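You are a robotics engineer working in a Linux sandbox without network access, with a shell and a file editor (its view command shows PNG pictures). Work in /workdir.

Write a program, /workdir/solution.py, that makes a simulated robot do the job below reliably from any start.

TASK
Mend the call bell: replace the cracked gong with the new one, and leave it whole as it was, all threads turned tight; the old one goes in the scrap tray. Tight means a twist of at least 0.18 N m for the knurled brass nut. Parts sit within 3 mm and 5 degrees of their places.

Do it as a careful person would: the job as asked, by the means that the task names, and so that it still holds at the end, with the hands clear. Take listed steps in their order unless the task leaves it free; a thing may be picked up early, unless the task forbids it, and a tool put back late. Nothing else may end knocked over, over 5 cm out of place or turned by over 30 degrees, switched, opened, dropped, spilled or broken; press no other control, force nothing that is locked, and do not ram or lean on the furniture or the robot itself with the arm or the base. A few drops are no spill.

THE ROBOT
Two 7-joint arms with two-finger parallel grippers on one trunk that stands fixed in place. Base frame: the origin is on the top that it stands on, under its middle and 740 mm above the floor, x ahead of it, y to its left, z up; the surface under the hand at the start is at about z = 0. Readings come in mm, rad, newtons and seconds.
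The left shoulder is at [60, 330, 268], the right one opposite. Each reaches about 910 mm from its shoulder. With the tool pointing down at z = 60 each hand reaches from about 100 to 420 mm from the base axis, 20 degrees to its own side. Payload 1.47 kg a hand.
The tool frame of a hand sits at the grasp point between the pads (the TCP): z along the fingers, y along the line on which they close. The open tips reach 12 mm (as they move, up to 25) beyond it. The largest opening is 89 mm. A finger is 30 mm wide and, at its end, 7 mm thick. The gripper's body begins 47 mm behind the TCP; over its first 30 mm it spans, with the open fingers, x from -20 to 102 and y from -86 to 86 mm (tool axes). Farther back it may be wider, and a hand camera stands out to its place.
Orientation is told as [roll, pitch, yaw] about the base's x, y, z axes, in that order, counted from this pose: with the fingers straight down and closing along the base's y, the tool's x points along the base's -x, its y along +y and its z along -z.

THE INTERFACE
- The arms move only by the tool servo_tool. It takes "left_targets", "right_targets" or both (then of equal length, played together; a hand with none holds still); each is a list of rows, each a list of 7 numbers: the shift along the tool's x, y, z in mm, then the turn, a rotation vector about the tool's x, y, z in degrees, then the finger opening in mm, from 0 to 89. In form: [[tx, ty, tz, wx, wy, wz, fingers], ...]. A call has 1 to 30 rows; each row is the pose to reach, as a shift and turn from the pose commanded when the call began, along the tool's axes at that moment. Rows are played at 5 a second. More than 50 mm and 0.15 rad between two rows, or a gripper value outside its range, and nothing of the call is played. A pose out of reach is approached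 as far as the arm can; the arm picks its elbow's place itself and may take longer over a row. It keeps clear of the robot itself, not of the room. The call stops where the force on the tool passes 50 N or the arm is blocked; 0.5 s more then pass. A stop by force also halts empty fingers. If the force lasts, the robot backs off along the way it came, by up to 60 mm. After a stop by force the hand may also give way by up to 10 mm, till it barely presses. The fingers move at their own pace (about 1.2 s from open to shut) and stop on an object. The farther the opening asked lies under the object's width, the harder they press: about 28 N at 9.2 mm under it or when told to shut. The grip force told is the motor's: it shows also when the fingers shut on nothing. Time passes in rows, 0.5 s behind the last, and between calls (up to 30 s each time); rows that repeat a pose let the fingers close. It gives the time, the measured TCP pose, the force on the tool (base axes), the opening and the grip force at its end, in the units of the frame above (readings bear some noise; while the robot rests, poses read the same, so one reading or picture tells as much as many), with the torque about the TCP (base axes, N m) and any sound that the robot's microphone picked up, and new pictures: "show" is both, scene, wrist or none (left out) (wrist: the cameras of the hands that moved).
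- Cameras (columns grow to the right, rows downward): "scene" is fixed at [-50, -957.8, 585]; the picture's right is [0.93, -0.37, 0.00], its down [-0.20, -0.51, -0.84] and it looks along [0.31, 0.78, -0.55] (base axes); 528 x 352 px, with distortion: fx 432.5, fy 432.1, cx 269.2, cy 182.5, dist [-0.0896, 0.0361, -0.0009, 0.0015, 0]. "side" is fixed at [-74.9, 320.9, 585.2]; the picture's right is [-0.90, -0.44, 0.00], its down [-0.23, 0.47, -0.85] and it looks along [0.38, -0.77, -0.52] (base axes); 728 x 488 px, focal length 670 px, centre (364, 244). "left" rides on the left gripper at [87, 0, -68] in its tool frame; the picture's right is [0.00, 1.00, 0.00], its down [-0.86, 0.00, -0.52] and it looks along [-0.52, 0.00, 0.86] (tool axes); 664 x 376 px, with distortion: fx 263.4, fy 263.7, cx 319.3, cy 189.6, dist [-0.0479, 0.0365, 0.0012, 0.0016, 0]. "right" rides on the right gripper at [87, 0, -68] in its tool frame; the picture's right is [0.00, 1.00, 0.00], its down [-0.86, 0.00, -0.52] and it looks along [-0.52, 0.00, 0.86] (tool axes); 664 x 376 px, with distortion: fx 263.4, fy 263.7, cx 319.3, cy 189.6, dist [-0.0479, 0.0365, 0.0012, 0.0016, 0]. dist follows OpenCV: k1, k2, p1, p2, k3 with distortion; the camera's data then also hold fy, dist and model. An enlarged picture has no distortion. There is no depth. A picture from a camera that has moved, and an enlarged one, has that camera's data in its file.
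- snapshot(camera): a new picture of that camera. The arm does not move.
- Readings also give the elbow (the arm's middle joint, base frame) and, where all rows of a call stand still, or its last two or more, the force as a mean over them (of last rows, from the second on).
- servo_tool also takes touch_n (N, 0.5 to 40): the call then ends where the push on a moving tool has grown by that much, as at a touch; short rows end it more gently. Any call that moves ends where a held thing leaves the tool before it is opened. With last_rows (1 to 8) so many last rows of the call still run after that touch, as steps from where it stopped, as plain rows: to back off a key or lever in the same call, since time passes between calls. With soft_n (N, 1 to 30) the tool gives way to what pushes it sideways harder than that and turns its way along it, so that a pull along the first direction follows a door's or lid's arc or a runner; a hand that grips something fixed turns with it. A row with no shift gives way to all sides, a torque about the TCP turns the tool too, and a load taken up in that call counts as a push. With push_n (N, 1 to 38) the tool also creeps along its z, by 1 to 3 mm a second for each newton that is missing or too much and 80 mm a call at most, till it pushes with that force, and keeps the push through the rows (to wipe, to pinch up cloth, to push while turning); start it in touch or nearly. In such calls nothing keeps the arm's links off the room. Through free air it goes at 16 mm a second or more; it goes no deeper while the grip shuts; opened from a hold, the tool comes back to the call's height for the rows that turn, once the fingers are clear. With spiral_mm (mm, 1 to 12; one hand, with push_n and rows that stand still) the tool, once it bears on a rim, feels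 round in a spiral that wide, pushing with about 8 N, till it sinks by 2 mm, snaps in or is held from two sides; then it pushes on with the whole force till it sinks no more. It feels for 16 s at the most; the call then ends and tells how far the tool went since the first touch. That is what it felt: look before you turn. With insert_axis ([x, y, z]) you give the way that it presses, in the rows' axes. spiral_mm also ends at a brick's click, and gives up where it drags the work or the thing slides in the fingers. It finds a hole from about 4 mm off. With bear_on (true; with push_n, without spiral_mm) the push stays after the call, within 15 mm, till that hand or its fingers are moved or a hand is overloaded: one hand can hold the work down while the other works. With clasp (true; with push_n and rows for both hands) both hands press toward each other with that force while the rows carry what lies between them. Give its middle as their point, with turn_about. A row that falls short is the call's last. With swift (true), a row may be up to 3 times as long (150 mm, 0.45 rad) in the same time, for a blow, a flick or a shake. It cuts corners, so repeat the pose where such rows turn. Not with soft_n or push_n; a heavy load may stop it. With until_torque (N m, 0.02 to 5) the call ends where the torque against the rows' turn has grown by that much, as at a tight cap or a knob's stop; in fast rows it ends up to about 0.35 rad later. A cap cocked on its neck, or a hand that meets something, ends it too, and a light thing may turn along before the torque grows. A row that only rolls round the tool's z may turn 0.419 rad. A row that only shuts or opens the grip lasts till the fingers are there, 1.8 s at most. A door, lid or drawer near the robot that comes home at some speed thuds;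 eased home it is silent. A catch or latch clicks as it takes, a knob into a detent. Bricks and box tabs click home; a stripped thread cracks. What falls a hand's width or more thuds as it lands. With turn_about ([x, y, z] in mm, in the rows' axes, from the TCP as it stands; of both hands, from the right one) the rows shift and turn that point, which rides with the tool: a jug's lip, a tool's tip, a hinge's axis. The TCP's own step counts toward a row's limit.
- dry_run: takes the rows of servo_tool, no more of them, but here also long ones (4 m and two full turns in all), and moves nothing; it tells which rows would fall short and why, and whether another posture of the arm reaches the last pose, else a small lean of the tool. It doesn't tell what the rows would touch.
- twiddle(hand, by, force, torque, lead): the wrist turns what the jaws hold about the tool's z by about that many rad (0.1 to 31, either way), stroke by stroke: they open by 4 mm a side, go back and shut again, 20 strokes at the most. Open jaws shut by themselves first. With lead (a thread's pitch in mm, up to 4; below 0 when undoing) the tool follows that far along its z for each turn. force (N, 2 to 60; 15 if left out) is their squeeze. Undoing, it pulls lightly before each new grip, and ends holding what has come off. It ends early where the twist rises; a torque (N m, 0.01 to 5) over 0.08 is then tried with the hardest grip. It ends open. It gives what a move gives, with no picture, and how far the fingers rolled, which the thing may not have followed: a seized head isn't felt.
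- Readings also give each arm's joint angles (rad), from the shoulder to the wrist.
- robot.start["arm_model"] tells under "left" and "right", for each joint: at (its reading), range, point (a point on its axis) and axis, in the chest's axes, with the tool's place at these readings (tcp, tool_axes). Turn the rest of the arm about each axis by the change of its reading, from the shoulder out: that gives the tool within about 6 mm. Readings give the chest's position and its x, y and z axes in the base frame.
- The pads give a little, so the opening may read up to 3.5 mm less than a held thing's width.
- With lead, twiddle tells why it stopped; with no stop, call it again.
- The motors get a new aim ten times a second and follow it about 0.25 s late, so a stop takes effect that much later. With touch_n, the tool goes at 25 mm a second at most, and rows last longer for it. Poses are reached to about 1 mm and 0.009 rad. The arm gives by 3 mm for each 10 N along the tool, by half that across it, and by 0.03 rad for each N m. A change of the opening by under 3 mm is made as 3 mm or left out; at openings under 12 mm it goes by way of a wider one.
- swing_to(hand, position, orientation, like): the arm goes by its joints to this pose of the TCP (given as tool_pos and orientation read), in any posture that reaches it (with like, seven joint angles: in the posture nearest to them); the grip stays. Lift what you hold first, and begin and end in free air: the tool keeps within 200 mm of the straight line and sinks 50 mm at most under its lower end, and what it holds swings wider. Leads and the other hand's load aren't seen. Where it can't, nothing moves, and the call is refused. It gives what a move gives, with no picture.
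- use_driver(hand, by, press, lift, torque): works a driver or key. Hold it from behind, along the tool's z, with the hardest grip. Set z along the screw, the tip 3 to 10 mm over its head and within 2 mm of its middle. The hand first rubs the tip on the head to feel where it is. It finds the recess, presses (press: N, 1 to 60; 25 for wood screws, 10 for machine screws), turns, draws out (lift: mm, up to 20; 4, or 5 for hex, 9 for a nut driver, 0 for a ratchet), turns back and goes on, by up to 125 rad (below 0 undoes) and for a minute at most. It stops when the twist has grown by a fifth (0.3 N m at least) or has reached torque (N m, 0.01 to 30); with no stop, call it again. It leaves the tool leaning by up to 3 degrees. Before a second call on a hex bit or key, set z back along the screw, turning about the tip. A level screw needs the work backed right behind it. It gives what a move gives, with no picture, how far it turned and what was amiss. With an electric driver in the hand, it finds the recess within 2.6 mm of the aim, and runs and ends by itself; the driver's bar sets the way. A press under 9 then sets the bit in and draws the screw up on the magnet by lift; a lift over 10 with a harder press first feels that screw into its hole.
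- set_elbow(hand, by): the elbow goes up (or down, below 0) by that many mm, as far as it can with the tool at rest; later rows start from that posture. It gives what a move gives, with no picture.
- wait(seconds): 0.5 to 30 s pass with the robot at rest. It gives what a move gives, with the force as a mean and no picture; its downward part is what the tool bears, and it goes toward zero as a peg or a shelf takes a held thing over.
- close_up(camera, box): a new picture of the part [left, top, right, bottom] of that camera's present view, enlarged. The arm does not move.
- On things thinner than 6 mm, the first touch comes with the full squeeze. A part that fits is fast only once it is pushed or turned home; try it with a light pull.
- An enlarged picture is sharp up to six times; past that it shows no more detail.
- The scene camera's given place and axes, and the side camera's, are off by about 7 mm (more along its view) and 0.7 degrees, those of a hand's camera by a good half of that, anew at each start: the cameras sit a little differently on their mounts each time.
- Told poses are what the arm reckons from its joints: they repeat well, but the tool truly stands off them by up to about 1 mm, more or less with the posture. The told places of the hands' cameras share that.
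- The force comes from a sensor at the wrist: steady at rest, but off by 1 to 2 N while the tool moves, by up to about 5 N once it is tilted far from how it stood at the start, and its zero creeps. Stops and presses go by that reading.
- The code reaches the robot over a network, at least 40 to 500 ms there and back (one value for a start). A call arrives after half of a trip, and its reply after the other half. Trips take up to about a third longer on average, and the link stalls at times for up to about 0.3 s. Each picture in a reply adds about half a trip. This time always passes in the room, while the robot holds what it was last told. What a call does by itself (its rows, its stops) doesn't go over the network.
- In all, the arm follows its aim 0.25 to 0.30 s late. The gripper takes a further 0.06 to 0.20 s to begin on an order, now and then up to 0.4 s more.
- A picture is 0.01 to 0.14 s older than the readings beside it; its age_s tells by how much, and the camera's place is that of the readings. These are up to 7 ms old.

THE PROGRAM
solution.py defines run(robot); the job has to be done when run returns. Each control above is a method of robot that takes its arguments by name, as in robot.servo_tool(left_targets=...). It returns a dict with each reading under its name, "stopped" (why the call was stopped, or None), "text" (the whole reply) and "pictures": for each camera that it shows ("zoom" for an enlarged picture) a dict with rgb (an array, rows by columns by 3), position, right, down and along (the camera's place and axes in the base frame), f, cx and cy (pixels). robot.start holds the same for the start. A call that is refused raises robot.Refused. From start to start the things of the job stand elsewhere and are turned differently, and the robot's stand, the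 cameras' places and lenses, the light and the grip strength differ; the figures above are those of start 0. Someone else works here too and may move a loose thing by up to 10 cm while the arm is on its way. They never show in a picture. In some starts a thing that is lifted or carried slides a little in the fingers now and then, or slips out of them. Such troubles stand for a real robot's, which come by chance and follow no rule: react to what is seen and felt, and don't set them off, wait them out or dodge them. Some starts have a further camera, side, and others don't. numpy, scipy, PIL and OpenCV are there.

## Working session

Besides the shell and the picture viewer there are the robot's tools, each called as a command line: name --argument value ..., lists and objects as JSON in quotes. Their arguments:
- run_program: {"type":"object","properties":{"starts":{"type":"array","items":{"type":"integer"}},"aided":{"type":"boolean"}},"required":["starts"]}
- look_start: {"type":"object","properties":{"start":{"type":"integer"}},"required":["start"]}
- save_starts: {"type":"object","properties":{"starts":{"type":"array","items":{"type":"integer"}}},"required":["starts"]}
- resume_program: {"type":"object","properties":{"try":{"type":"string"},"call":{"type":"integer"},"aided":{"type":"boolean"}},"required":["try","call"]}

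Start 0 reads:
clock: 0.0
left_tool_pos: [455.1, -83.7, 293.7]
left_orientation: [0.0, 0.0, -0.004]
left_force: [0.0, -0.2, 0.0]
left_ft_torque: [0.03, 0.01, 0.0]
left_gripper_width: 88.8
left_grip_force: 0.0
left_joint angles: [0.773, 0.332, 0.044, 1.426, -0.014, 1.384, -2.328]
left_elbow: [162.0, 227.2, 528.0]
right_tool_pos: [429.0, -444.1, 276.6]
right_orientation: [0.0, 0.0, 0.0]
right_force: [0.0, -0.1, 0.1]
right_ft_torque: [0.01, 0.0, 0.0]
right_gripper_width: 88.8
right_grip_force: 0.1
right_joint angles: [-1.222, -0.457, 0.778, 2.203, 0.328, 1.29, 2.55]
right_elbow: [62.0, -227.0, 546.9]
chest position: [0.1, -0.1, 268.1]
chest axes: [[1.0, -0.0004, 0.0], [0.0004, 1.0, 0.0], [0.0, 0.0, 1.0]]
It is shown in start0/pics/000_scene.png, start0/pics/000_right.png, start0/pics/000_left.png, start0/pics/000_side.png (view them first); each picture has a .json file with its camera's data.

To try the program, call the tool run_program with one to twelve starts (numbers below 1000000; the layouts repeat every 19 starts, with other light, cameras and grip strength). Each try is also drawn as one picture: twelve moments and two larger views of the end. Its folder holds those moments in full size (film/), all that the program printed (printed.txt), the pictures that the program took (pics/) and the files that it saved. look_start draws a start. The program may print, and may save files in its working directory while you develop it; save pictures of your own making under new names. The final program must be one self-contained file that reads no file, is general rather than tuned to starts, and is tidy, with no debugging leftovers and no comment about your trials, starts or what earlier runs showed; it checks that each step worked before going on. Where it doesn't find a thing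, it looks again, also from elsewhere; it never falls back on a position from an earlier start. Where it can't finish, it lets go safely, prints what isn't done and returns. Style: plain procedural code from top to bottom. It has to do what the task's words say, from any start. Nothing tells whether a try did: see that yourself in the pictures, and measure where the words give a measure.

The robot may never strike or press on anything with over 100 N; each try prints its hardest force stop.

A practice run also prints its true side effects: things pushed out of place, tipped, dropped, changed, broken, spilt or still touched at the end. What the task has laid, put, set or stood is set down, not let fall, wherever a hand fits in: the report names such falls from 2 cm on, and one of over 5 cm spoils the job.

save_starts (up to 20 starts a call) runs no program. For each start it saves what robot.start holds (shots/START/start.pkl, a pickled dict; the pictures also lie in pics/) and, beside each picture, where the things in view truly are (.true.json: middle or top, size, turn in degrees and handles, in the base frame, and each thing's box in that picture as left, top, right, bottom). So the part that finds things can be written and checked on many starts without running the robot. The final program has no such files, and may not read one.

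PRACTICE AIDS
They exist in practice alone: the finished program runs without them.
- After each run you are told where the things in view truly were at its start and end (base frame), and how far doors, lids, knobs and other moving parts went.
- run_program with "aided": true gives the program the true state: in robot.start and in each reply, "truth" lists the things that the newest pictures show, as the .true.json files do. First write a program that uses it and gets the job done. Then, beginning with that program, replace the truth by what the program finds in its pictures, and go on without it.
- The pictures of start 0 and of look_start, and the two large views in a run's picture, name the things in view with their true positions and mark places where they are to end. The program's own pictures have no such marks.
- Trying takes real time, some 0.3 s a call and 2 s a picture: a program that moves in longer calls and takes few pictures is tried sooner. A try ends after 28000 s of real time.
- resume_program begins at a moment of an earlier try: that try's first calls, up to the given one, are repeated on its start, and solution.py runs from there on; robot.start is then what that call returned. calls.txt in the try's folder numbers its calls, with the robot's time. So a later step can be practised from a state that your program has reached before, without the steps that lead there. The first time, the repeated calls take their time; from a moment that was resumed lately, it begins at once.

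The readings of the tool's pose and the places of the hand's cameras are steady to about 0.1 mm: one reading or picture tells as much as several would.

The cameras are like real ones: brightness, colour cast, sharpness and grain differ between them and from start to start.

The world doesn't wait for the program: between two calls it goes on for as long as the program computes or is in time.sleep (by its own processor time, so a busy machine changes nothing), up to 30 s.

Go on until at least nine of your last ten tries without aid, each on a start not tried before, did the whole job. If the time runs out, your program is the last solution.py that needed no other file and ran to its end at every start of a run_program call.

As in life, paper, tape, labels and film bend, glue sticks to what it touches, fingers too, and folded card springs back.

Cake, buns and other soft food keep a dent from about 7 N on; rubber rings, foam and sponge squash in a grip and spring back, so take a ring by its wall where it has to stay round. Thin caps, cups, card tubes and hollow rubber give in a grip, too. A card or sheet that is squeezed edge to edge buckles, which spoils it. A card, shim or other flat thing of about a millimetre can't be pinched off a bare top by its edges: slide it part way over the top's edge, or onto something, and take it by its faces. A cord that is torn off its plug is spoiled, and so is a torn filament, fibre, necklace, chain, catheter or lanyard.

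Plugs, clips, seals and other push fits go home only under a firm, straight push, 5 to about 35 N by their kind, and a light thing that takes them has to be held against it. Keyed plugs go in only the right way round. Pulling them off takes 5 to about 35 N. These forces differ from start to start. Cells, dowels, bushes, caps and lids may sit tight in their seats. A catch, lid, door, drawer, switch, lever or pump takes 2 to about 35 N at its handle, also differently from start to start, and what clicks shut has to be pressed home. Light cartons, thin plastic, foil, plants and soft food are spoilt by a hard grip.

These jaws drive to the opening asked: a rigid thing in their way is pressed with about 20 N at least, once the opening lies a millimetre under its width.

```bash
cd /workdir; ls -laR . | head -50; cat start0/pics/*.json; nproc; free -g; python3 -c "import cv2, scipy, numpy; print(cv2.__version__, scipy.__version__, numpy.__version__)"
```

```text
.:
total 16
drwxr-xr-x  4 agent agent 4096 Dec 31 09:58 .
drwxr-xr-x 22 root  root  4096 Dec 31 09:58 ..
drwxr-xr-x  2 agent agent 4096 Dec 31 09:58 pics
drwxr-xr-x  3 agent agent 4096 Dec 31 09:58 start0

./pics:
total 8
drwxr-xr-x 2 agent agent 4096 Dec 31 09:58 .
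drwxr-xr-x 4 agent agent 4096 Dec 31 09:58 ..

./start0:
total 12
drwxr-xr-x 3 agent agent 4096 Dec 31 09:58 .
drwxr-xr-x 4 agent agent 4096 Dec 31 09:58 ..
drwxr-xr-x 2 agent agent 4096 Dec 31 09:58 pics

./start0/pics:
total 1352
drwxr-xr-x 2 agent agent   4096 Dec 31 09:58 .
drwxr-xr-x 3 agent agent   4096 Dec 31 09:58 ..
-rw-r--r-- 1 agent agent    271 Jan  1  1970 000_left.json
-rw-r--r-- 1 agent agent 369088 Jan  1  1970 000_left.png
-rw-r--r-- 1 agent agent    268 Jan  1  1970 000_right.json
-rw-r--r-- 1 agent agent 277929 Jan  1  1970 000_right.png
-rw-r--r-- 1 agent agent    271 Jan  1  1970 000_scene.json
-rw-r--r-- 1 agent agent 237975 Jan  1  1970 000_scene.png
-rw-r--r-- 1 agent agent    196 Jan  1  1970 000_side.json
-rw-r--r-- 1 agent agent 463292 Jan  1  1970 000_side.png
{"position": [368.1, -83.5, 361.7], "right": [0.0043, 1.0, -0.0009], "down": [0.8562, -0.0032, 0.5167], "along": [0.5167, -0.003, -0.8562], "f": 263.4, "cx": 319.3, "cy": 189.6, "fy": 263.7, "dist": [-0.0479, 0.0365, 0.0012, 0.0016, 0], "model": "radial", "age_s": 0.126}{"position": [342.3, -444.0, 343.7], "right": [0.0, 1.0, -0.0011], "down": [0.8558, 0.0005, 0.5173], "along": [0.5173, -0.001, -0.8558], "f": 263.4, "cx": 319.3, "cy": 189.6, "fy": 263.7, "dist": [-0.0479, 0.0365, 0.0012, 0.0016, 0], "model": "radial", "age_s": 0.116}{"position": [-50.0, -957.8, 585.0], "right": [0.9308, -0.3656, 0.0], "down": [-0.2, -0.5092, -0.8371], "along": [0.306, 0.7791, -0.5471], "f": 432.5, "cx": 269.2, "cy": 182.5, "fy": 432.1, "dist": [-0.0896, 0.0361, -0.0009, 0.0015, 0], "model": "radial", "age_s": 0.124}{"position": [-74.9, 320.9, 585.2], "right": [-0.8967, -0.4426, 0.0], "down": [-0.2305, 0.4671, -0.8536], "along": [0.3778, -0.7655, -0.5209], "f": 670.4, "cx": 364.0, "cy": 244.0, "age_s": 0.121}2
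               total        used        free      shared  buff/cache   available
Mem:               3           0           3           0           0           3
Swap:              0           0           0
4.12.0 1.16.1 2.3.5
```

View /workdir/start0/pics/000_scene.png

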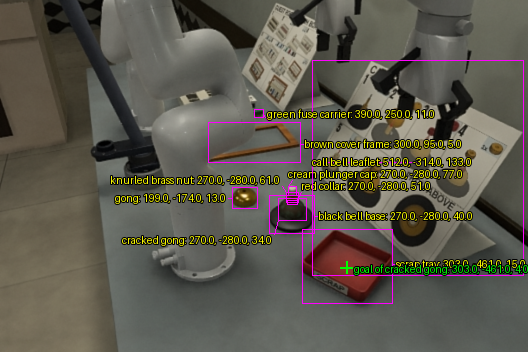

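View /workdir/start0/pics/000_right.png

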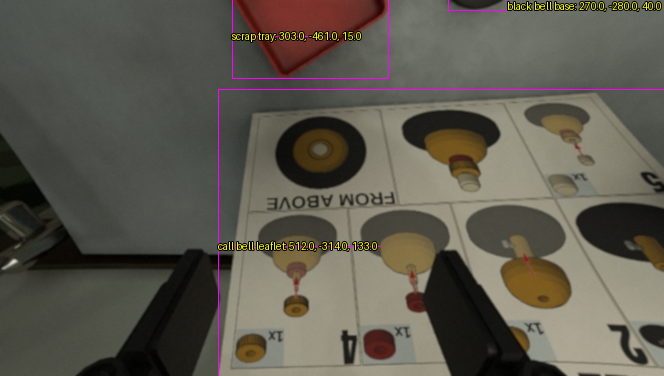

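View /workdir/start0/pics/000_left.png

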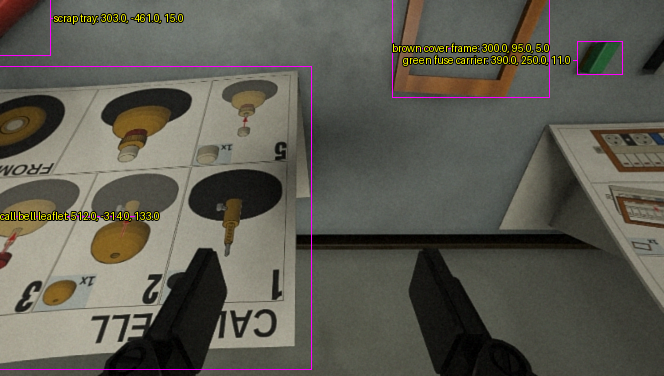

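View /workdir/start0/pics/000_side.png

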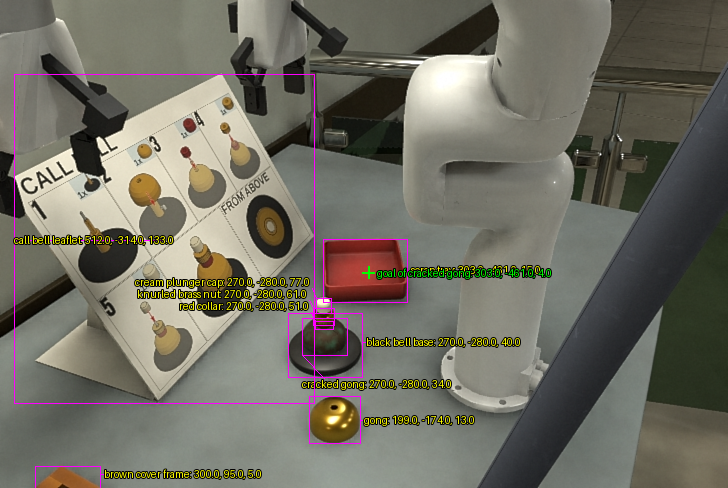

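save_starts --starts '[0,1,2,3,4,5,6,7,8,9,10,11,12,13,14,15,16,17,18,19]'

```text
shots/0: start.pkl, pics/000_scene.true.json, pics/000_right.true.json, pics/000_left.true.json, pics/000_side.true.json
shots/1: start.pkl, pics/000_scene.true.json, pics/000_right.true.json, pics/000_left.true.json, pics/000_side.true.json
shots/2: start.pkl, pics/000_scene.true.json, pics/000_right.true.json, pics/000_left.true.json, pics/000_side.true.json
shots/3: start.pkl, pics/000_scene.true.json, pics/000_right.true.json, pics/000_left.true.json, pics/000_side.true.json
shots/4: start.pkl, pics/000_scene.true.json, pics/000_right.true.json, pics/000_left.true.json, pics/000_side.true.json
shots/5: start.pkl, pics/000_scene.true.json, pics/000_right.true.json, pics/000_left.true.json, pics/000_side.true.json
shots/6: start.pkl, pics/000_scene.true.json, pics/000_right.true.json, pics/000_left.true.json, pics/000_side.true.json
shots/7: start.pkl, pics/000_scene.true.json, pics/000_right.true.json, pics/000_left.true.json, pics/000_side.true.json
shots/8: start.pkl, pics/000_scene.true.json, pics/000_right.true.json, pics/000_left.true.json, pics/000_side.true.json
shots/9: start.pkl, pics/000_scene.true.json, pics/000_right.true.json, pics/000_left.true.json, pics/000_side.true.json
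shots/10: start.pkl, pics/000_scene.true.json, pics/000_right.true.json, pics/000_left.true.json, pics/000_side.true.json
shots/11: start.pkl, pics/000_scene.true.json, pics/000_right.true.json, pics/000_left.true.json, pics/000_side.true.json
shots/12: start.pkl, pics/000_scene.true.json, pics/000_right.true.json, pics/000_left.true.json, pics/000_side.true.json
shots/13: start.pkl, pics/000_scene.true.json, pics/000_right.true.json, pics/000_left.true.json, pics/000_side.true.json
shots/14: start.pkl, pics/000_scene.true.json, pics/000_right.true.json, pics/000_left.true.json, pics/000_side.true.json
shots/15: start.pkl, pics/000_scene.true.json, pics/000_right.true.json, pics/000_left.true.json, pics/000_side.true.json
shots/16: start.pkl, pics/000_scene.true.json, pics/000_right.true.json, pics/000_left.true.json, pics/000_side.true.json
shots/17: start.pkl, pics/000_scene.true.json, pics/000_right.true.json, pics/000_left.true.json, pics/000_side.true.json
shots/18: start.pkl, pics/000_scene.true.json, pics/000_right.true.json, pics/000_left.true.json, pics/000_side.true.json
shots/19: start.pkl, pics/000_scene.true.json, pics/000_right.true.json, pics/000_left.true.json, pics/000_side.true.json
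```

```bash
cd /workdir; ls -R . | head -40
```

```text
.:
pics
shots
start0

./pics:

./shots:
0
1
10
11
12
13
14
15
16
17
18
19
2
3
4
5
6
7
8
9

./shots/0:
pics
start.pkl

./shots/0/pics:
000_left.json
000_left.png
000_left.true.json
000_right.json
000_right.png
000_right.true.json
```

```bash
cd /workdir; cat shots/0/pics/000_scene.true.json; echo; python3 -c "
import pickle
d=pickle.load(open('shots/0/start.pkl','rb'))
for k,v in d.items():
    if k=='pictures':
        for c,p in v.items(): print(c,{a:(b if a!='rgb' else b.shape) for a,b in p.items()})
    else: print(k,':',v)
"
```

```text
{"time_s": 0.0, "things": [{"name": "gong", "centre": [199.0, -174.0, 13.0], "size": [58.0, 58.0, 26.0], "yaw": -5.0, "tilt": 0, "foot_top_z": [0.0, 26.0], "box": [232, 187, 257, 208]}, {"name": "red collar", "centre": [270.0, -280.0, 51.0], "size": [22.0, 21.0, 9.0], "yaw": -90.0, "tilt": 0, "foot_top_z": [47.0, 56.0], "box": [287, 200, 297, 204]}, {"name": "knurled brass nut", "centre": [270.0, -280.0, 61.0], "size": [26.0, 25.0, 10.0], "yaw": -90.0, "tilt": 0, "foot_top_z": [56.0, 66.0], "box": [286, 192, 298, 202]}, {"name": "cream plunger cap", "centre": [270.0, -280.0, 77.0], "size": [18.0, 18.0, 13.0], "yaw": -90.0, "tilt": 0, "foot_top_z": [71.0, 84.0], "box": [288, 186, 296, 195]}, {"name": "cracked gong", "centre": [270.0, -280.0, 34.0], "size": [58.0, 58.0, 26.0], "yaw": -90.0, "tilt": 0, "foot_top_z": [21.0, 47.0], "box": [278, 198, 306, 220]}, {"name": "scrap", "top": [303.0, -461.0, 4.0], "size": [124.0, 114.0], "yaw": -60.0}, {"name": "call bell leaflet", "centre": [512.0, -314.0, 133.0], "size": [420.0, 193.0, 265.0], "yaw": -86.0, "tilt": 0, "foot_top_z": [0.0, 265.0], "box": [312, 60, 523, 275]}, {"name": "scrap tray", "centre": [303.0, -461.0, 15.0], "size":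 [130.0, 120.0, 30.0], "yaw": -60.0, "tilt": 0, "foot_top_z": [0.0, 30.0], "box": [302, 229, 392, 303]}, {"name": "black bell base", "centre": [270.0, -280.0, 40.0], "size": [96.0, 96.0, 79.0], "yaw": -90.0, "tilt": 0, "foot_top_z": [0.0, 79.0], "box": [269, 195, 314, 233]}, {"name": "brown cover frame", "centre": [300.0, 95.0, 5.0], "size": [262.0, 150.0, 9.0], "yaw": -3.0, "tilt": 0, "foot_top_z": [0.0, 9.0], "box": [208, 122, 300, 162]}, {"name": "green fuse carrier", "centre": [390.0, 250.0, 11.0], "size": [16.0, 32.0, 22.0], "yaw": -91.0, "tilt": 0, "foot_top_z": [0.0, 22.0], "box": [254, 109, 263, 117]}]}
stopped : None
text : clock: 0.0
left_tool_pos: [455.1, -83.7, 293.7]
left_orientation: [0.0, 0.0, -0.004]
left_force: [0.0, -0.2, 0.0]
left_ft_torque: [0.03, 0.01, 0.0]
left_gripper_width: 88.8
left_grip_force: 0.0
left_joint angles: [0.773, 0.332, 0.044, 1.426, -0.014, 1.384, -2.328]
left_elbow: [162.0, 227.2, 528.0]
right_tool_pos: [429.0, -444.1, 276.6]
right_orientation: [0.0, 0.0, 0.0]
right_force: [0.0, -0.1, 0.1]
right_ft_torque: [0.01, 0.0, 0.0]
right_gripper_width: 88.8
right_grip_force: 0.1
right_joint angles: [-1.222, -0.457, 0.778, 2.203, 0.328, 1.29, 2.55]
right_elbow: [62.0, -227.0, 546.9]
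chest position: [0.1, -0.1, 268.1]
chest axes: [[1.0, -0.0004, 0.0], [0.0004, 1.0, 0.0], [0.0, 0.0, 1.0]]
clock : 0.0
left_tool_pos : [455.1, -83.7, 293.7]
left_orientation : [0.0, 0.0, -0.004]
left_force : [0.0, -0.2, 0.0]
left_ft_torque : [0.03, 0.01, 0.0]
left_gripper_width : 88.8
left_grip_force : 0.0
left_joint angles : [0.773, 0.332, 0.044, 1.426, -0.014, 1.384, -2.328]
left_elbow : [162.0, 227.2, 528.0]
right_tool_pos : [429.0, -444.1, 276.6]
right_orientation : [0.0, 0.0, 0.0]
right_force : [0.0, -0.1, 0.1]
right_ft_torque : [0.01, 0.0, 0.0]
right_gripper_width : 88.8
right_grip_force : 0.1
right_joint angles : [-1.222, -0.457, 0.778, 2.203, 0.328, 1.29, 2.55]
right_elbow : [62.0, -227.0, 546.9]
chest position : [0.1, -0.1, 268.1]
chest axes : [[1.0, -0.0004, 0.0], [0.0004, 1.0, 0.0], [0.0, 0.0, 1.0]]
scene {'position': array([ -50. , -957.8,  585. ]), 'right': array([ 0.9308, -0.3656,  0.    ]), 'down': array([-0.2   , -0.5092, -0.8371]), 'along': array([ 0.306 ,  0.7791, -0.5471]), 'f': 432.5, 'cx': 269.2, 'cy': 182.5, 'fy': 432.1, 'dist': array([-0.0896,  0.0361, -0.0009,  0.0015,  0.    ]), 'model': 'radial', 'age_s': 0.124, 'rgb': (352, 528, 3)}
right {'position': array([ 342.3, -444. ,  343.7]), 'right': array([ 0.    ,  1.    , -0.0011]), 'down': array([8.558e-01, 5.000e-04, 5.173e-01]), 'along': array([ 0.5173, -0.001 , -0.8558]), 'f': 263.4, 'cx': 319.3, 'cy': 189.6, 'fy': 263.7, 'dist': array([-0.0479,  0.0365,  0.0012,  0.0016,  0.    ]), 'model': 'radial', 'age_s': 0.116, 'rgb': (376, 664, 3)}
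left {'position': array([368.1, -83.5, 361.7]), 'right': array([ 4.3e-03,  1.0e+00, -9.0e-04]), 'down': array([ 0.8562, -0.0032,  0.5167]), 'along': array([ 0.5167, -0.003 , -0.8562]), 'f': 263.4, 'cx': 319.3, 'cy': 189.6, 'fy': 263.7, 'dist': array([-0.0479,  0.0365,  0.0012,  0.0016,  0.    ]), 'model': 'radial', 'age_s': 0.126, 'rgb': (376, 664, 3)}
side {'position': array([-74.9, 320.9, 585.2]), 'right': array([-0.8967, -0.4426,  0.    ]), 'down': array([-0.2305,  0.4671, -0.8536]), 'along': array([ 0.3778, -0.7655, -0.5209]), 'f': 670.4, 'cx': 364.0, 'cy': 244.0, 'age_s': 0.121, 'rgb': (488, 728, 3)}
arm_model : {'left': {'at': [0.77301, 0.33144, 0.04381, 1.42663, -0.01449, 1.38352, -2.32827], 'range': [[-3.05433, 3.05433], [-2.02458, 2.05949], [-3.05433, 3.05433], [-0.05236, 3.15905], [-3.05433, 3.05433], [-1.65806, 3.10669], [-3.05433, 3.05433]], 'point': [[60.0, 330.0, 0.0], [60.0, 330.0, 0.0], [128.3, 263.4, 277.1], [162.1, 227.1, 260.0], [403.1, -28.0, 272.5], [403.1, -28.0, 272.5], [455.1, -83.5, 175.5]], 'axis': [[0.0, 0.0, -1.0], [0.6983, 0.7158, 0.0], [-0.2329, 0.2273, -0.9456], [0.7273, 0.6861, -0.0143], [-0.6723, 0.7166, 0.1859], [0.7293, 0.6842, 0.0], [-0.0002, 0.0002, 1.0]], 'slides': [False, False, False, False, False, False, False], 'tcp': [455.1, -83.5, 25.7], 'tool_axes': [[-1.0, 0.004, -0.0002], [0.004, 1.0, -0.0002], [0.0002, -0.0002, -1.0]]}, 'right': {'at': [-1.22208, -0.45745, 0.77894, 2.20261, 0.32899, 1.29032, 2.5501], 'range': [[-3.05433, 3.05433], [-2.02458, 2.05949], [-3.05433, 3.05433], [-0.05236, 3.15905], [-3.05433, 3.05433], [-1.65806, 3.10669], [-3.05433, 3.05433]], 'point': [[60.0, -330.0, 0.0], [60.0, -330.0, 0.0], [15.8, -208.4, 262.9], [61.9, -227.3, 279.4], [366.0, -401.3, 255.3], [366.0, -401.3, 255.3], [429.1, -443.7, 158.3]],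 'axis': [[0.0, 0.0, 1.0], [0.9398, 0.3416, 0.0], [-0.1509, 0.4151, 0.8972], [0.4535, 0.8355, -0.3103], [0.7979, -0.5357, -0.2762], [0.5574, 0.8302, 0.0001], [0.0006, -0.0003, -1.0]], 'slides': [False, False, False, False, False, False, False], 'tcp': [429.2, -443.7, 8.5], 'tool_axes': [[-1.0, -0.0003, -0.0006], [-0.0003, 1.0, -0.0003], [0.0006, -0.0003, -1.0]]}}
```

```bash
cd /workdir; cat > tr.py <<'E'
import json,glob,pickle
def truth(s):
    t={}
    for f in glob.glob(f'shots/{s}/pics/*.true.json'):
        for th in json.load(open(f))['things']: t[th['name']]=th
    return t
def start(s): return pickle.load(open(f'shots/{s}/start.pkl','rb'))
E
python3 -c "
from tr import *
for s in range(20):
    d=start(s);t=truth(s)
    print('==',s,list(d['pictures']),'L',d['left_tool_pos'],d['left_orientation'],'R',d['right_tool_pos'],d['right_orientation'],'scene',d['pictures']['scene']['position'],d['pictures']['scene']['rgb'].shape,d['pictures']['right']['rgb'].shape,d['pictures']['right']['f'], d['chest position'])
    print('   ','; '.join(f\"{n} {[int(x) for x in v.get('centre',v.get('top'))]} {[int(x) for x in v['size']]} y{int(v['yaw'])}\" for n,v in sorted(t.items())))
"
python3 -c "
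from tr import *
import cv2,numpy as np
ims=[cv2.resize(start(s)['pictures']['scene']['rgb'],(528,352)) for s in range(20)]
for k in range(2):
  rows=[np.hstack(ims[k*9+i*3:k*9+i*3+3]) for i in range(3)]
  cv2.imwrite(f'pics/sc{k}.png',np.vstack(rows)[:,:,::-1])
"
```

```text
== 0 ['scene', 'right', 'left', 'side'] L [455.1, -83.7, 293.7] [0.0, 0.0, -0.004] R [429.0, -444.1, 276.6] [0.0, 0.0, 0.0] scene [ -50.  -957.8  585. ] (352, 528, 3) (376, 664, 3) 263.4 [0.1, -0.1, 268.1]
    black bell base [270, -280, 40] [96, 96, 79] y-90; brown cover frame [300, 95, 5] [262, 150, 9] y-3; call bell leaflet [512, -314, 133] [420, 193, 265] y-86; cracked gong [270, -280, 34] [58, 58, 26] y-90; cream plunger cap [270, -280, 77] [18, 18, 13] y-90; gong [199, -174, 13] [58, 58, 26] y-5; green fuse carrier [390, 250, 11] [16, 32, 22] y-91; knurled brass nut [270, -280, 61] [26, 25, 10] y-90; red collar [270, -280, 51] [22, 21, 9] y-90; scrap [303, -461, 4] [124, 114] y-60; scrap tray [303, -461, 15] [130, 120, 30] y-60
== 1 ['scene', 'right', 'left', 'side'] L [457.6, -67.9, 234.0] [0.0, 0.0, 0.0] R [68.4, -730.3, 280.2] [0.0, 0.0, 0.0] scene [   97.  -1114.1   607. ] (352, 528, 3) (376, 664, 3) 263.4 [-0.1, -0.1, 267.8]
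    brown cover frame [300, -55, 5] [262, 150, 9] y-3; brown fan knob [195, 75, 7] [26, 26, 14] y-92; cracked gong [270, -430, 34] [58, 58, 26] y-90; cream plunger cap [270, -430, 77] [18, 18, 13] y-90; gong [264, -218, 13] [58, 58, 26] y-156; green fuse carrier [390, 100, 11] [16, 32, 22] y-91; knurled brass nut [270, -430, 61] [26, 25, 10] y-90; red collar [270, -430, 51] [22, 21, 9] y-90; red lens [310, 75, 6] [16, 16, 12] y-90; scrap [298, -643, 4] [124, 114] y-105; scrap tray [298, -643, 15] [130, 120, 30] y-105; switch board leaflet [569, 300, 133] [420, 193, 265] y-90
== 2 ['scene', 'right', 'left', 'side'] L [389.1, -44.3, 331.2] [0.0, 0.0, 0.0] R [406.6, -523.2, 322.9] [0.0, -0.002, -0.002] scene [ 24.7 174.4 810.4] (352, 528, 3) (376, 664, 3) 263.4 [-0.1, 0.1, 267.9]
    black bell base [320, -280, 40] [96, 96, 79] y-90; brown cover frame [350, 95, 5] [262, 150, 9] y-3; brown fan knob [245, 225, 7] [26, 26, 14] y-92; call bell leaflet [549, -290, 133] [420, 193, 265] y-92; cracked gong [320, -280, 34] [58, 58, 26] y-90; cream plunger cap [320, -280, 77] [18, 18, 13] y-90; gong [173, -156, 13] [58, 58, 26] y-145; green fuse carrier [440, 250, 11] [16, 32, 22] y-91; knurled brass nut [320, -280, 61] [26, 25, 10] y-90; red collar [320, -280, 51] [22, 21, 9] y-90; red lens [360, 225, 6] [16, 16, 12] y-90; scrap [314, -439, 4] [124, 114] y-91; scrap tray [314, -439, 15] [130, 120, 30] y-91
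== 3 ['scene', 'right', 'left', 'side'] L [385.7, -64.3, 315.3] [0.0, 0.0, 0.0] R [281.1, -425.5, 304.0] [0.0, 0.002, 0.004] scene [  41.2 -836.4  795.4] (352, 528, 3) (376, 664, 3) 263.4 [-0.1, -0.1, 268.0]
    black bell base [320, -380, 40] [96, 96, 79] y-90; brown cover frame [350, -5, 5] [262, 150, 9] y-3; brown fan knob [245, 125, 7] [26, 26, 14] y-92; call bell leaflet [591, -393, 133] [420, 193, 265] y-83; cracked gong [320, -380, 34] [58, 58, 26] y-90; cream plunger cap [320, -380, 77] [18, 18, 13] y-90; gong [293, -249, 13] [58, 58, 26] y-54; green fuse carrier [440, 150, 11] [16, 32, 22] y-91; knurled brass nut [320, -380, 61] [26, 25, 10] y-90; red collar [320, -380, 51] [22, 21, 9] y-90; red lens [360, 125, 6] [16, 16, 12] y-90; scrap [270, -589, 4] [124, 114] y-112; scrap tray [270, -589, 15] [130, 120, 30] y-112
== 4 ['scene', 'right', 'left', 'side'] L [461.9, -24.7, 294.2] [0.0, 0.0, 0.0] R [376.3, -518.3, 356.2] [0.0, 0.0, 0.0] scene [  -6.4 -727.   839.9] (352, 528, 3) (376, 664, 3) 263.4 [-0.2, 0.2, 268.1]
    black bell base [270, -330, 40] [96, 96, 79] y-90; brown cover frame [300, 45, 5] [262, 150, 9] y-3; call bell leaflet [514, -418, 133] [420, 193, 265] y-91; cracked gong [270, -330, 34] [58, 58, 26] y-90; cream plunger cap [270, -330, 77] [18, 18, 13] y-90; gong [340, -224, 13] [58, 58, 26] y-38; green fuse carrier [390, 200, 11] [16, 32, 22] y-91; knurled brass nut [270, -330, 61] [26, 25, 10] y-90; red collar [270, -330, 51] [22, 21, 9] y-90; red lens [310, 175, 6] [16, 16, 12] y-90; scrap [286, -509, 4] [124, 114] y-121; scrap tray [286, -509, 15] [130, 120, 30] y-121
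== 5 ['scene', 'right', 'left', 'side'] L [386.1, -63.5, 317.0] [0.0, 0.0, -0.002] R [68.3, -730.4, 276.4] [0.0, 0.0, 0.0] scene [ 485.8 -803.1  865.7] (352, 528, 3) (376, 664, 3) 263.4 [-0.1, -0.1, 267.9]
    brown cover frame [300, -5, 5] [262, 150, 9] y-3; brown fan knob [195, 125, 7] [26, 26, 14] y-92; cracked gong [270, -380, 34] [58, 58, 26] y-90; cream plunger cap [270, -380, 77] [18, 18, 13] y-90; gong [291, -246, 13] [58, 58, 26] y-110; green fuse carrier [390, 150, 11] [16, 32, 22] y-91; knurled brass nut [270, -380, 61] [26, 25, 10] y-90; red collar [270, -380, 51] [22, 21, 9] y-90; red lens [310, 125, 6] [16, 16, 12] y-90; scrap [255, -590, 4] [124, 114] y-80; scrap tray [255, -590, 15] [130, 120, 30] y-80
== 6 ['scene', 'right', 'left', 'side'] L [462.5, -16.5, 344.8] [0.0, 0.0, 0.0] R [371.9, -385.3, 336.3] [0.0, 0.0, 0.0] scene [ -58.4 -738.   853.4] (352, 528, 3) (376, 664, 3) 263.4 [0.2, -0.1, 268.0]
    black bell base [320, -330, 40] [96, 96, 79] y-90; brown cover frame [350, 45, 5] [262, 150, 9] y-3; call bell leaflet [549, -452, 133] [420, 193, 265] y-90; cracked gong [320, -330, 34] [58, 58, 26] y-90; cream plunger cap [320, -330, 77] [18, 18, 13] y-90; gong [248, -229, 13] [58, 58, 26] y176; green fuse carrier [440, 200, 11] [16, 32, 22] y-91; knurled brass nut [320, -330, 61] [26, 25, 10] y-90; red collar [320, -330, 51] [22, 21, 9] y-90; red lens [360, 175, 6] [16, 16, 12] y-90; scrap [263, -503, 4] [124, 114] y-75; scrap tray [263, -503, 15] [130, 120, 30] y-75
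== 7 ['scene', 'right', 'left', 'side'] L [462.6, -10.4, 315.1] [0.0, 0.0, 0.0] R [397.2, -524.2, 289.9] [0.0, 0.0, -0.002] scene [  97.9 -143.5  973.8] (352, 528, 3) (376, 664, 3) 263.4 [0.0, 0.2, 268.3]
    black bell base [320, -330, 40] [96, 96, 79] y-90; brown cover frame [350, 45, 5] [262, 150, 9] y-3; brown fan knob [245, 175, 7] [26, 26, 14] y-92; call bell leaflet [586, -357, 133] [420, 193, 265] y-94; cracked gong [320, -330, 34] [58, 58, 26] y-90; cream plunger cap [320, -330, 77] [18, 18, 13] y-90; gong [352, -177, 13] [58, 58, 26] y-51; green fuse carrier [440, 200, 11] [16, 32, 22] y-91; knurled brass nut [320, -330, 61] [26, 25, 10] y-90; red collar [320, -330, 51] [22, 21, 9] y-90; red lens [360, 175, 6] [16, 16, 12] y-90; scrap [288, -542, 4] [124, 114] y-112; scrap tray [288, -542, 15] [130, 120, 30] y-112
== 8 ['scene', 'right', 'left', 'side'] L [372.1, 543.1, 342.0] [0.0, 0.0, 0.0] R [462.8, 11.3, 351.3] [0.0, 0.0, 0.0] scene [ 158.9 -634.2  333.5] (352, 528, 3) (376, 664, 3) 263.4 [-0.2, 0.1, 268.0]
    black bell base [220, 120, 40] [96, 96, 79] y-90; brown cover frame [250, 495, 5] [262, 150, 9] y-3; brown fan knob [145, 625, 7] [26, 26, 14] y-92; call bell leaflet [487, 174, 133] [420, 193, 265] y-88; cracked gong [220, 120, 34] [58, 58, 26] y-90; cream plunger cap [220, 120, 77] [18, 18, 13] y-90; gong [195, 315, 13] [58, 58, 26] y-140; green fuse carrier [340, 650, 11] [16, 32, 22] y-91; knurled brass nut [220, 120, 61] [26, 25, 10] y-90; red collar [220, 120, 51] [22, 21, 9] y-90; red lens [260, 625, 6] [16, 16, 12] y-90; scrap [159, -47, 4] [124, 114] y-112; switch board leaflet [519, 850, 133] [420, 193, 265] y-90
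== 9 ['scene', 'right', 'left', 'side'] L [457.5, -70.1, 234.0] [0.0, 0.002, 0.0] R [437.3, -467.2, 322.9] [0.0, 0.002, -0.002] scene [-183.8  348.4  583.5] (352, 528, 3) (376, 664, 3) 263.4 [-0.1, -0.1, 267.9]
    black bell base [270, -230, 40] [96, 96, 79] y-90; brown cover frame [300, 145, 5] [262, 150, 9] y-3; call bell leaflet [498, -294, 133] [420, 193, 265] y-88; cracked gong [270, -230, 34] [58, 58, 26] y-90; cream plunger cap [270, -230, 77] [18, 18, 13] y-90; gong [191, -35, 13] [58, 58, 26] y101; green fuse carrier [390, 300, 11] [16, 32, 22] y-91; knurled brass nut [270, -230, 61] [26, 25, 10] y-90; red collar [270, -230, 51] [22, 21, 9] y-90; red lens [310, 275, 6] [16, 16, 12] y-90; scrap [277, -385, 4] [124, 114] y-101; scrap tray [277, -385, 15] [130, 120, 30] y-101
== 10 ['scene', 'right', 'left', 'side'] L [395.3, 478.6, 316.2] [0.0, 0.0, 0.0] R [389.3, 42.1, 281.8] [0.0, 0.002, 0.0] scene [710.8 993.4 853.1] (352, 528, 3) (376, 664, 3) 263.4 [0.1, 0.1, 268.1]
    black bell base [311, 141, 40] [96, 96, 79] y-135; brown cover frame [598, 385, 5] [262, 150, 9] y-48; brown fan knob [615, 552, 7] [26, 26, 14] y-137; call bell leaflet [533, -20, 133] [420, 193, 265] y-135; cracked gong [311, 141, 34] [58, 58, 26] y-135; cream plunger cap [311, 141, 77] [18, 18, 13] y-135; gong [418, 258, 13] [58, 58, 26] y40; knurled brass nut [311, 141, 61] [26, 25, 10] y-135; red collar [311, 141, 51] [22, 21, 9] y-135; red lens [697, 470, 6] [16, 16, 12] y-135; scrap tray [170, 8, 15] [130, 120, 30] y-119
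== 11 ['scene', 'right', 'left', 'side'] L [459.5, -49.9, 258.1] [0.0, 0.002, -0.002] R [441.2, -464.0, 297.0] [0.004, -0.002, -0.003] scene [-127.6 -853.7  571.4] (352, 528, 3) (376, 664, 3) 263.4 [-0.1, 0.2, 267.9]
    black bell base [320, -280, 40] [96, 96, 79] y-90; brown cover frame [350, 95, 5] [262, 150, 9] y-3; call bell leaflet [599, -349, 133] [420, 193, 265] y-89; cracked gong [320, -280, 34] [58, 58, 26] y-90; cream plunger cap [320, -280, 77] [18, 18, 13] y-90; gong [434, -205, 13] [58, 58, 26] y-83; green fuse carrier [440, 250, 11] [16, 32, 22] y-91; knurled brass nut [320, -280, 61] [26, 25, 10] y-90; red collar [320, -280, 51] [22, 21, 9] y-90; red lens [360, 225, 6] [16, 16, 12] y-90; scrap [322, -520, 4] [124, 114] y-114; scrap tray [322, -520, 15] [130, 120, 30] y-114
== 12 ['scene', 'right', 'left', 'side'] L [388.2, -50.7, 296.3] [0.0, 0.0, 0.0] R [387.7, -476.1, 330.4] [0.0, -0.001, 0.0] scene [ -44.6 -771.4  737.5] (352, 528, 3) (376, 664, 3) 263.4 [-0.1, -0.1, 268.1]
    black bell base [320, -380, 40] [96, 96, 79] y-90; brown cover frame [350, -5, 5] [262, 150, 9] y-3; call bell leaflet [608, -372, 133] [420, 193, 265] y-91; cracked gong [320, -380, 34] [58, 58, 26] y-90; cream plunger cap [320, -380, 77] [18, 18, 13] y-90; gong [388, -194, 13] [58, 58, 26] y-47; green fuse carrier [440, 150, 11] [16, 32, 22] y-91; knurled brass nut [320, -380, 61] [26, 25, 10] y-90; red collar [320, -380, 51] [22, 21, 9] y-90; red lens [360, 125, 6] [16, 16, 12] y-90; scrap [273, -526, 4] [124, 114] y-107; scrap tray [273, -526, 15] [130, 120, 30] y-107
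== 13 ['scene', 'right', 'left', 'side'] L [455.7, -81.2, 274.1] [0.0, 0.0, 0.0] R [68.5, -730.4, 282.2] [0.002, 0.0, 0.0] scene [   72.1 -1048.9   708.8] (352, 528, 3) (376, 664, 3) 263.4 [-0.0, -0.1, 267.9]
    black bell base [270, -380, 40] [96, 96, 79] y-90; brown cover frame [300, -5, 5] [262, 150, 9] y-3; cracked gong [270, -380, 34] [58, 58, 26] y-90; cream plunger cap [270, -380, 77] [18, 18, 13] y-90; gong [247, -246, 13] [58, 58, 26] y15; green fuse carrier [390, 150, 11] [16, 32, 22] y-91; knurled brass nut [270, -380, 61] [26, 25, 10] y-90; red collar [270, -380, 51] [22, 21, 9] y-90; red lens [310, 125, 6] [16, 16, 12] y-90; scrap [253, -584, 4] [124, 114] y-89; scrap tray [253, -584, 15] [130, 120, 30] y-89
== 14 ['scene', 'right', 'left', 'side'] L [391.8, 498.4, 288.3] [0.002, -0.002, 0.002] R [388.6, 52.0, 350.0] [0.0, 0.0, -0.002] scene [-301.1 -359.3  643.9] (352, 528, 3) (376, 664, 3) 263.4 [-0.1, -0.1, 268.1]
    black bell base [220, 120, 40] [96, 96, 79] y-90; brown cover frame [250, 495, 5] [262, 150, 9] y-3; brown fan knob [145, 625, 7] [26, 26, 14] y-92; call bell leaflet [487, 113, 133] [420, 193, 265] y-86; cracked gong [220, 120, 34] [58, 58, 26] y-90; cream plunger cap [220, 120, 77] [18, 18, 13] y-90; gong [250, 252, 13] [58, 58, 26] y164; green fuse carrier [340, 650, 11] [16, 32, 22] y-91; knurled brass nut [220, 120, 61] [26, 25, 10] y-90; red collar [220, 120, 51] [22, 21, 9] y-90; scrap [162, -45, 4] [124, 114] y-121; scrap tray [162, -45, 15] [130, 120, 30] y-121; switch board leaflet [519, 850, 133] [420, 193, 265] y-90
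== 15 ['scene', 'right', 'left', 'side'] L [390.3, -31.7, 290.1] [0.0, 0.0, -0.002] R [67.8, -730.4, 342.3] [0.0, 0.0, 0.0] scene [ 92.5 175.1 823.3] (352, 528, 3) (376, 664, 3) 263.4 [-0.1, -0.0, 268.2]
    brown cover frame [300, -5, 5] [262, 150, 9] y-3; brown fan knob [195, 125, 7] [26, 26, 14] y-92; call bell leaflet [538, -386, 133] [420, 193, 265] y-94; cracked gong [270, -380, 34] [58, 58, 26] y-90; cream plunger cap [270, -380, 77] [18, 18, 13] y-90; gong [343, -238, 13] [58, 58, 26] y98; green fuse carrier [390, 150, 11] [16, 32, 22] y-91; knurled brass nut [270, -380, 61] [26, 25, 10] y-90; red collar [270, -380, 51] [22, 21, 9] y-90; red lens [310, 125, 6] [16, 16, 12] y-90; scrap [306, -521, 4] [124, 114] y-96
== 16 ['scene', 'right', 'left', 'side'] L [458.9, -59.1, 234.6] [-0.002, 0.0, 0.0] R [328.5, -489.9, 364.3] [0.0, -0.003, -0.002] scene [ -56.6 -109.5  903.9] (352, 528, 3) (376, 664, 3) 263.4 [0.1, 0.1, 267.9]
    black bell base [270, -230, 40] [96, 96, 79] y-90; brown cover frame [300, 145, 5] [262, 150, 9] y-3; call bell leaflet [538, -282, 133] [420, 193, 265] y-92; cracked gong [270, -230, 34] [58, 58, 26] y-90; cream plunger cap [270, -230, 77] [18, 18, 13] y-90; gong [238, 0, 13] [58, 58, 26] y-145; green fuse carrier [390, 300, 11] [16, 32, 22] y-91; knurled brass nut [270, -230, 61] [26, 25, 10] y-90; red collar [270, -230, 51] [22, 21, 9] y-90; red lens [310, 275, 6] [16, 16, 12] y-90; scrap [319, -404, 4] [124, 114] y-97; scrap tray [319, -404, 15] [130, 120, 30] y-97
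== 17 ['scene', 'right', 'left', 'side'] L [389.9, -31.7, 286.1] [0.0, -0.002, 0.0] R [374.9, -522.2, 342.2] [-0.002, -0.002, 0.0] scene [ -4.9  91.8 794.5] (352, 528, 3) (376, 664, 3) 263.4 [-0.0, 0.2, 268.0]
    black bell base [320, -380, 40] [96, 96, 79] y-90; brown cover frame [350, -5, 5] [262, 150, 9] y-3; brown fan knob [245, 125, 7] [26, 26, 14] y-92; call bell leaflet [588, -369, 133] [420, 193, 265] y-85; cracked gong [320, -380, 34] [58, 58, 26] y-90; cream plunger cap [320, -380, 77] [18, 18, 13] y-90; gong [281, -172, 13] [58, 58, 26] y-79; green fuse carrier [440, 150, 11] [16, 32, 22] y-91; knurled brass nut [320, -380, 61] [26, 25, 10] y-90; red collar [320, -380, 51] [22, 21, 9] y-90; red lens [360, 125, 6] [16, 16, 12] y-90; scrap [291, -537, 4] [124, 114] y-96; scrap tray [291, -537, 15] [130, 120, 30] y-96
== 18 ['scene', 'right', 'left', 'side'] L [389.9, -36.1, 293.4] [0.0, -0.002, -0.002] R [379.1, -510.5, 364.3] [0.0, -0.002, 0.002] scene [ 56.5 193.6 759. ] (352, 528, 3) (376, 664, 3) 263.4 [-0.0, 0.0, 268.0]
    black bell base [320, -280, 40] [96, 96, 79] y-90; brown cover frame [350, 95, 5] [262, 150, 9] y-3; call bell leaflet [566, -349, 133] [420, 193, 265] y-93; cracked gong [320, -280, 34] [58, 58, 26] y-90; cream plunger cap [320, -280, 77] [18, 18, 13] y-90; gong [216, -303, 13] [58, 58, 26] y-80; green fuse carrier [440, 250, 11] [16, 32, 22] y-91; knurled brass nut [320, -280, 61] [26, 25, 10] y-90; red collar [320, -280, 51] [22, 21, 9] y-90; red lens [360, 225, 6] [16, 16, 12] y-90; scrap [324, -492, 4] [124, 114] y-53; scrap tray [324, -492, 15] [130, 120, 30] y-53
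== 19 ['scene', 'right', 'left', 'side'] L [462.4, -3.1, 284.9] [0.0, 0.0, -0.002] R [380.4, -420.5, 360.5] [0.002, 0.002, 0.0] scene [-188.2  336.1  578.6] (352, 528, 3) (376, 664, 3) 263.4 [0.0, -0.1, 268.0]
    black bell base [270, -280, 40] [96, 96, 79] y-90; brown cover frame [300, 95, 5] [262, 150, 9] y-3; call bell leaflet [512, -314, 133] [420, 193, 265] y-86; cracked gong [270, -280, 34] [58, 58, 26] y-90; cream plunger cap [270, -280, 77] [18, 18, 13] y-90; gong [199, -174, 13] [58, 58, 26] y-5; green fuse carrier [390, 250, 11] [16, 32, 22] y-91; knurled brass nut [270, -280, 61] [26, 25, 10] y-90; red collar [270, -280, 51] [22, 21, 9] y-90; red lens [310, 225, 6] [16, 16, 12] y-90; scrap [303, -461, 4] [124, 114] y-60; scrap tray [303, -461, 15] [130, 120, 30] y-60
```

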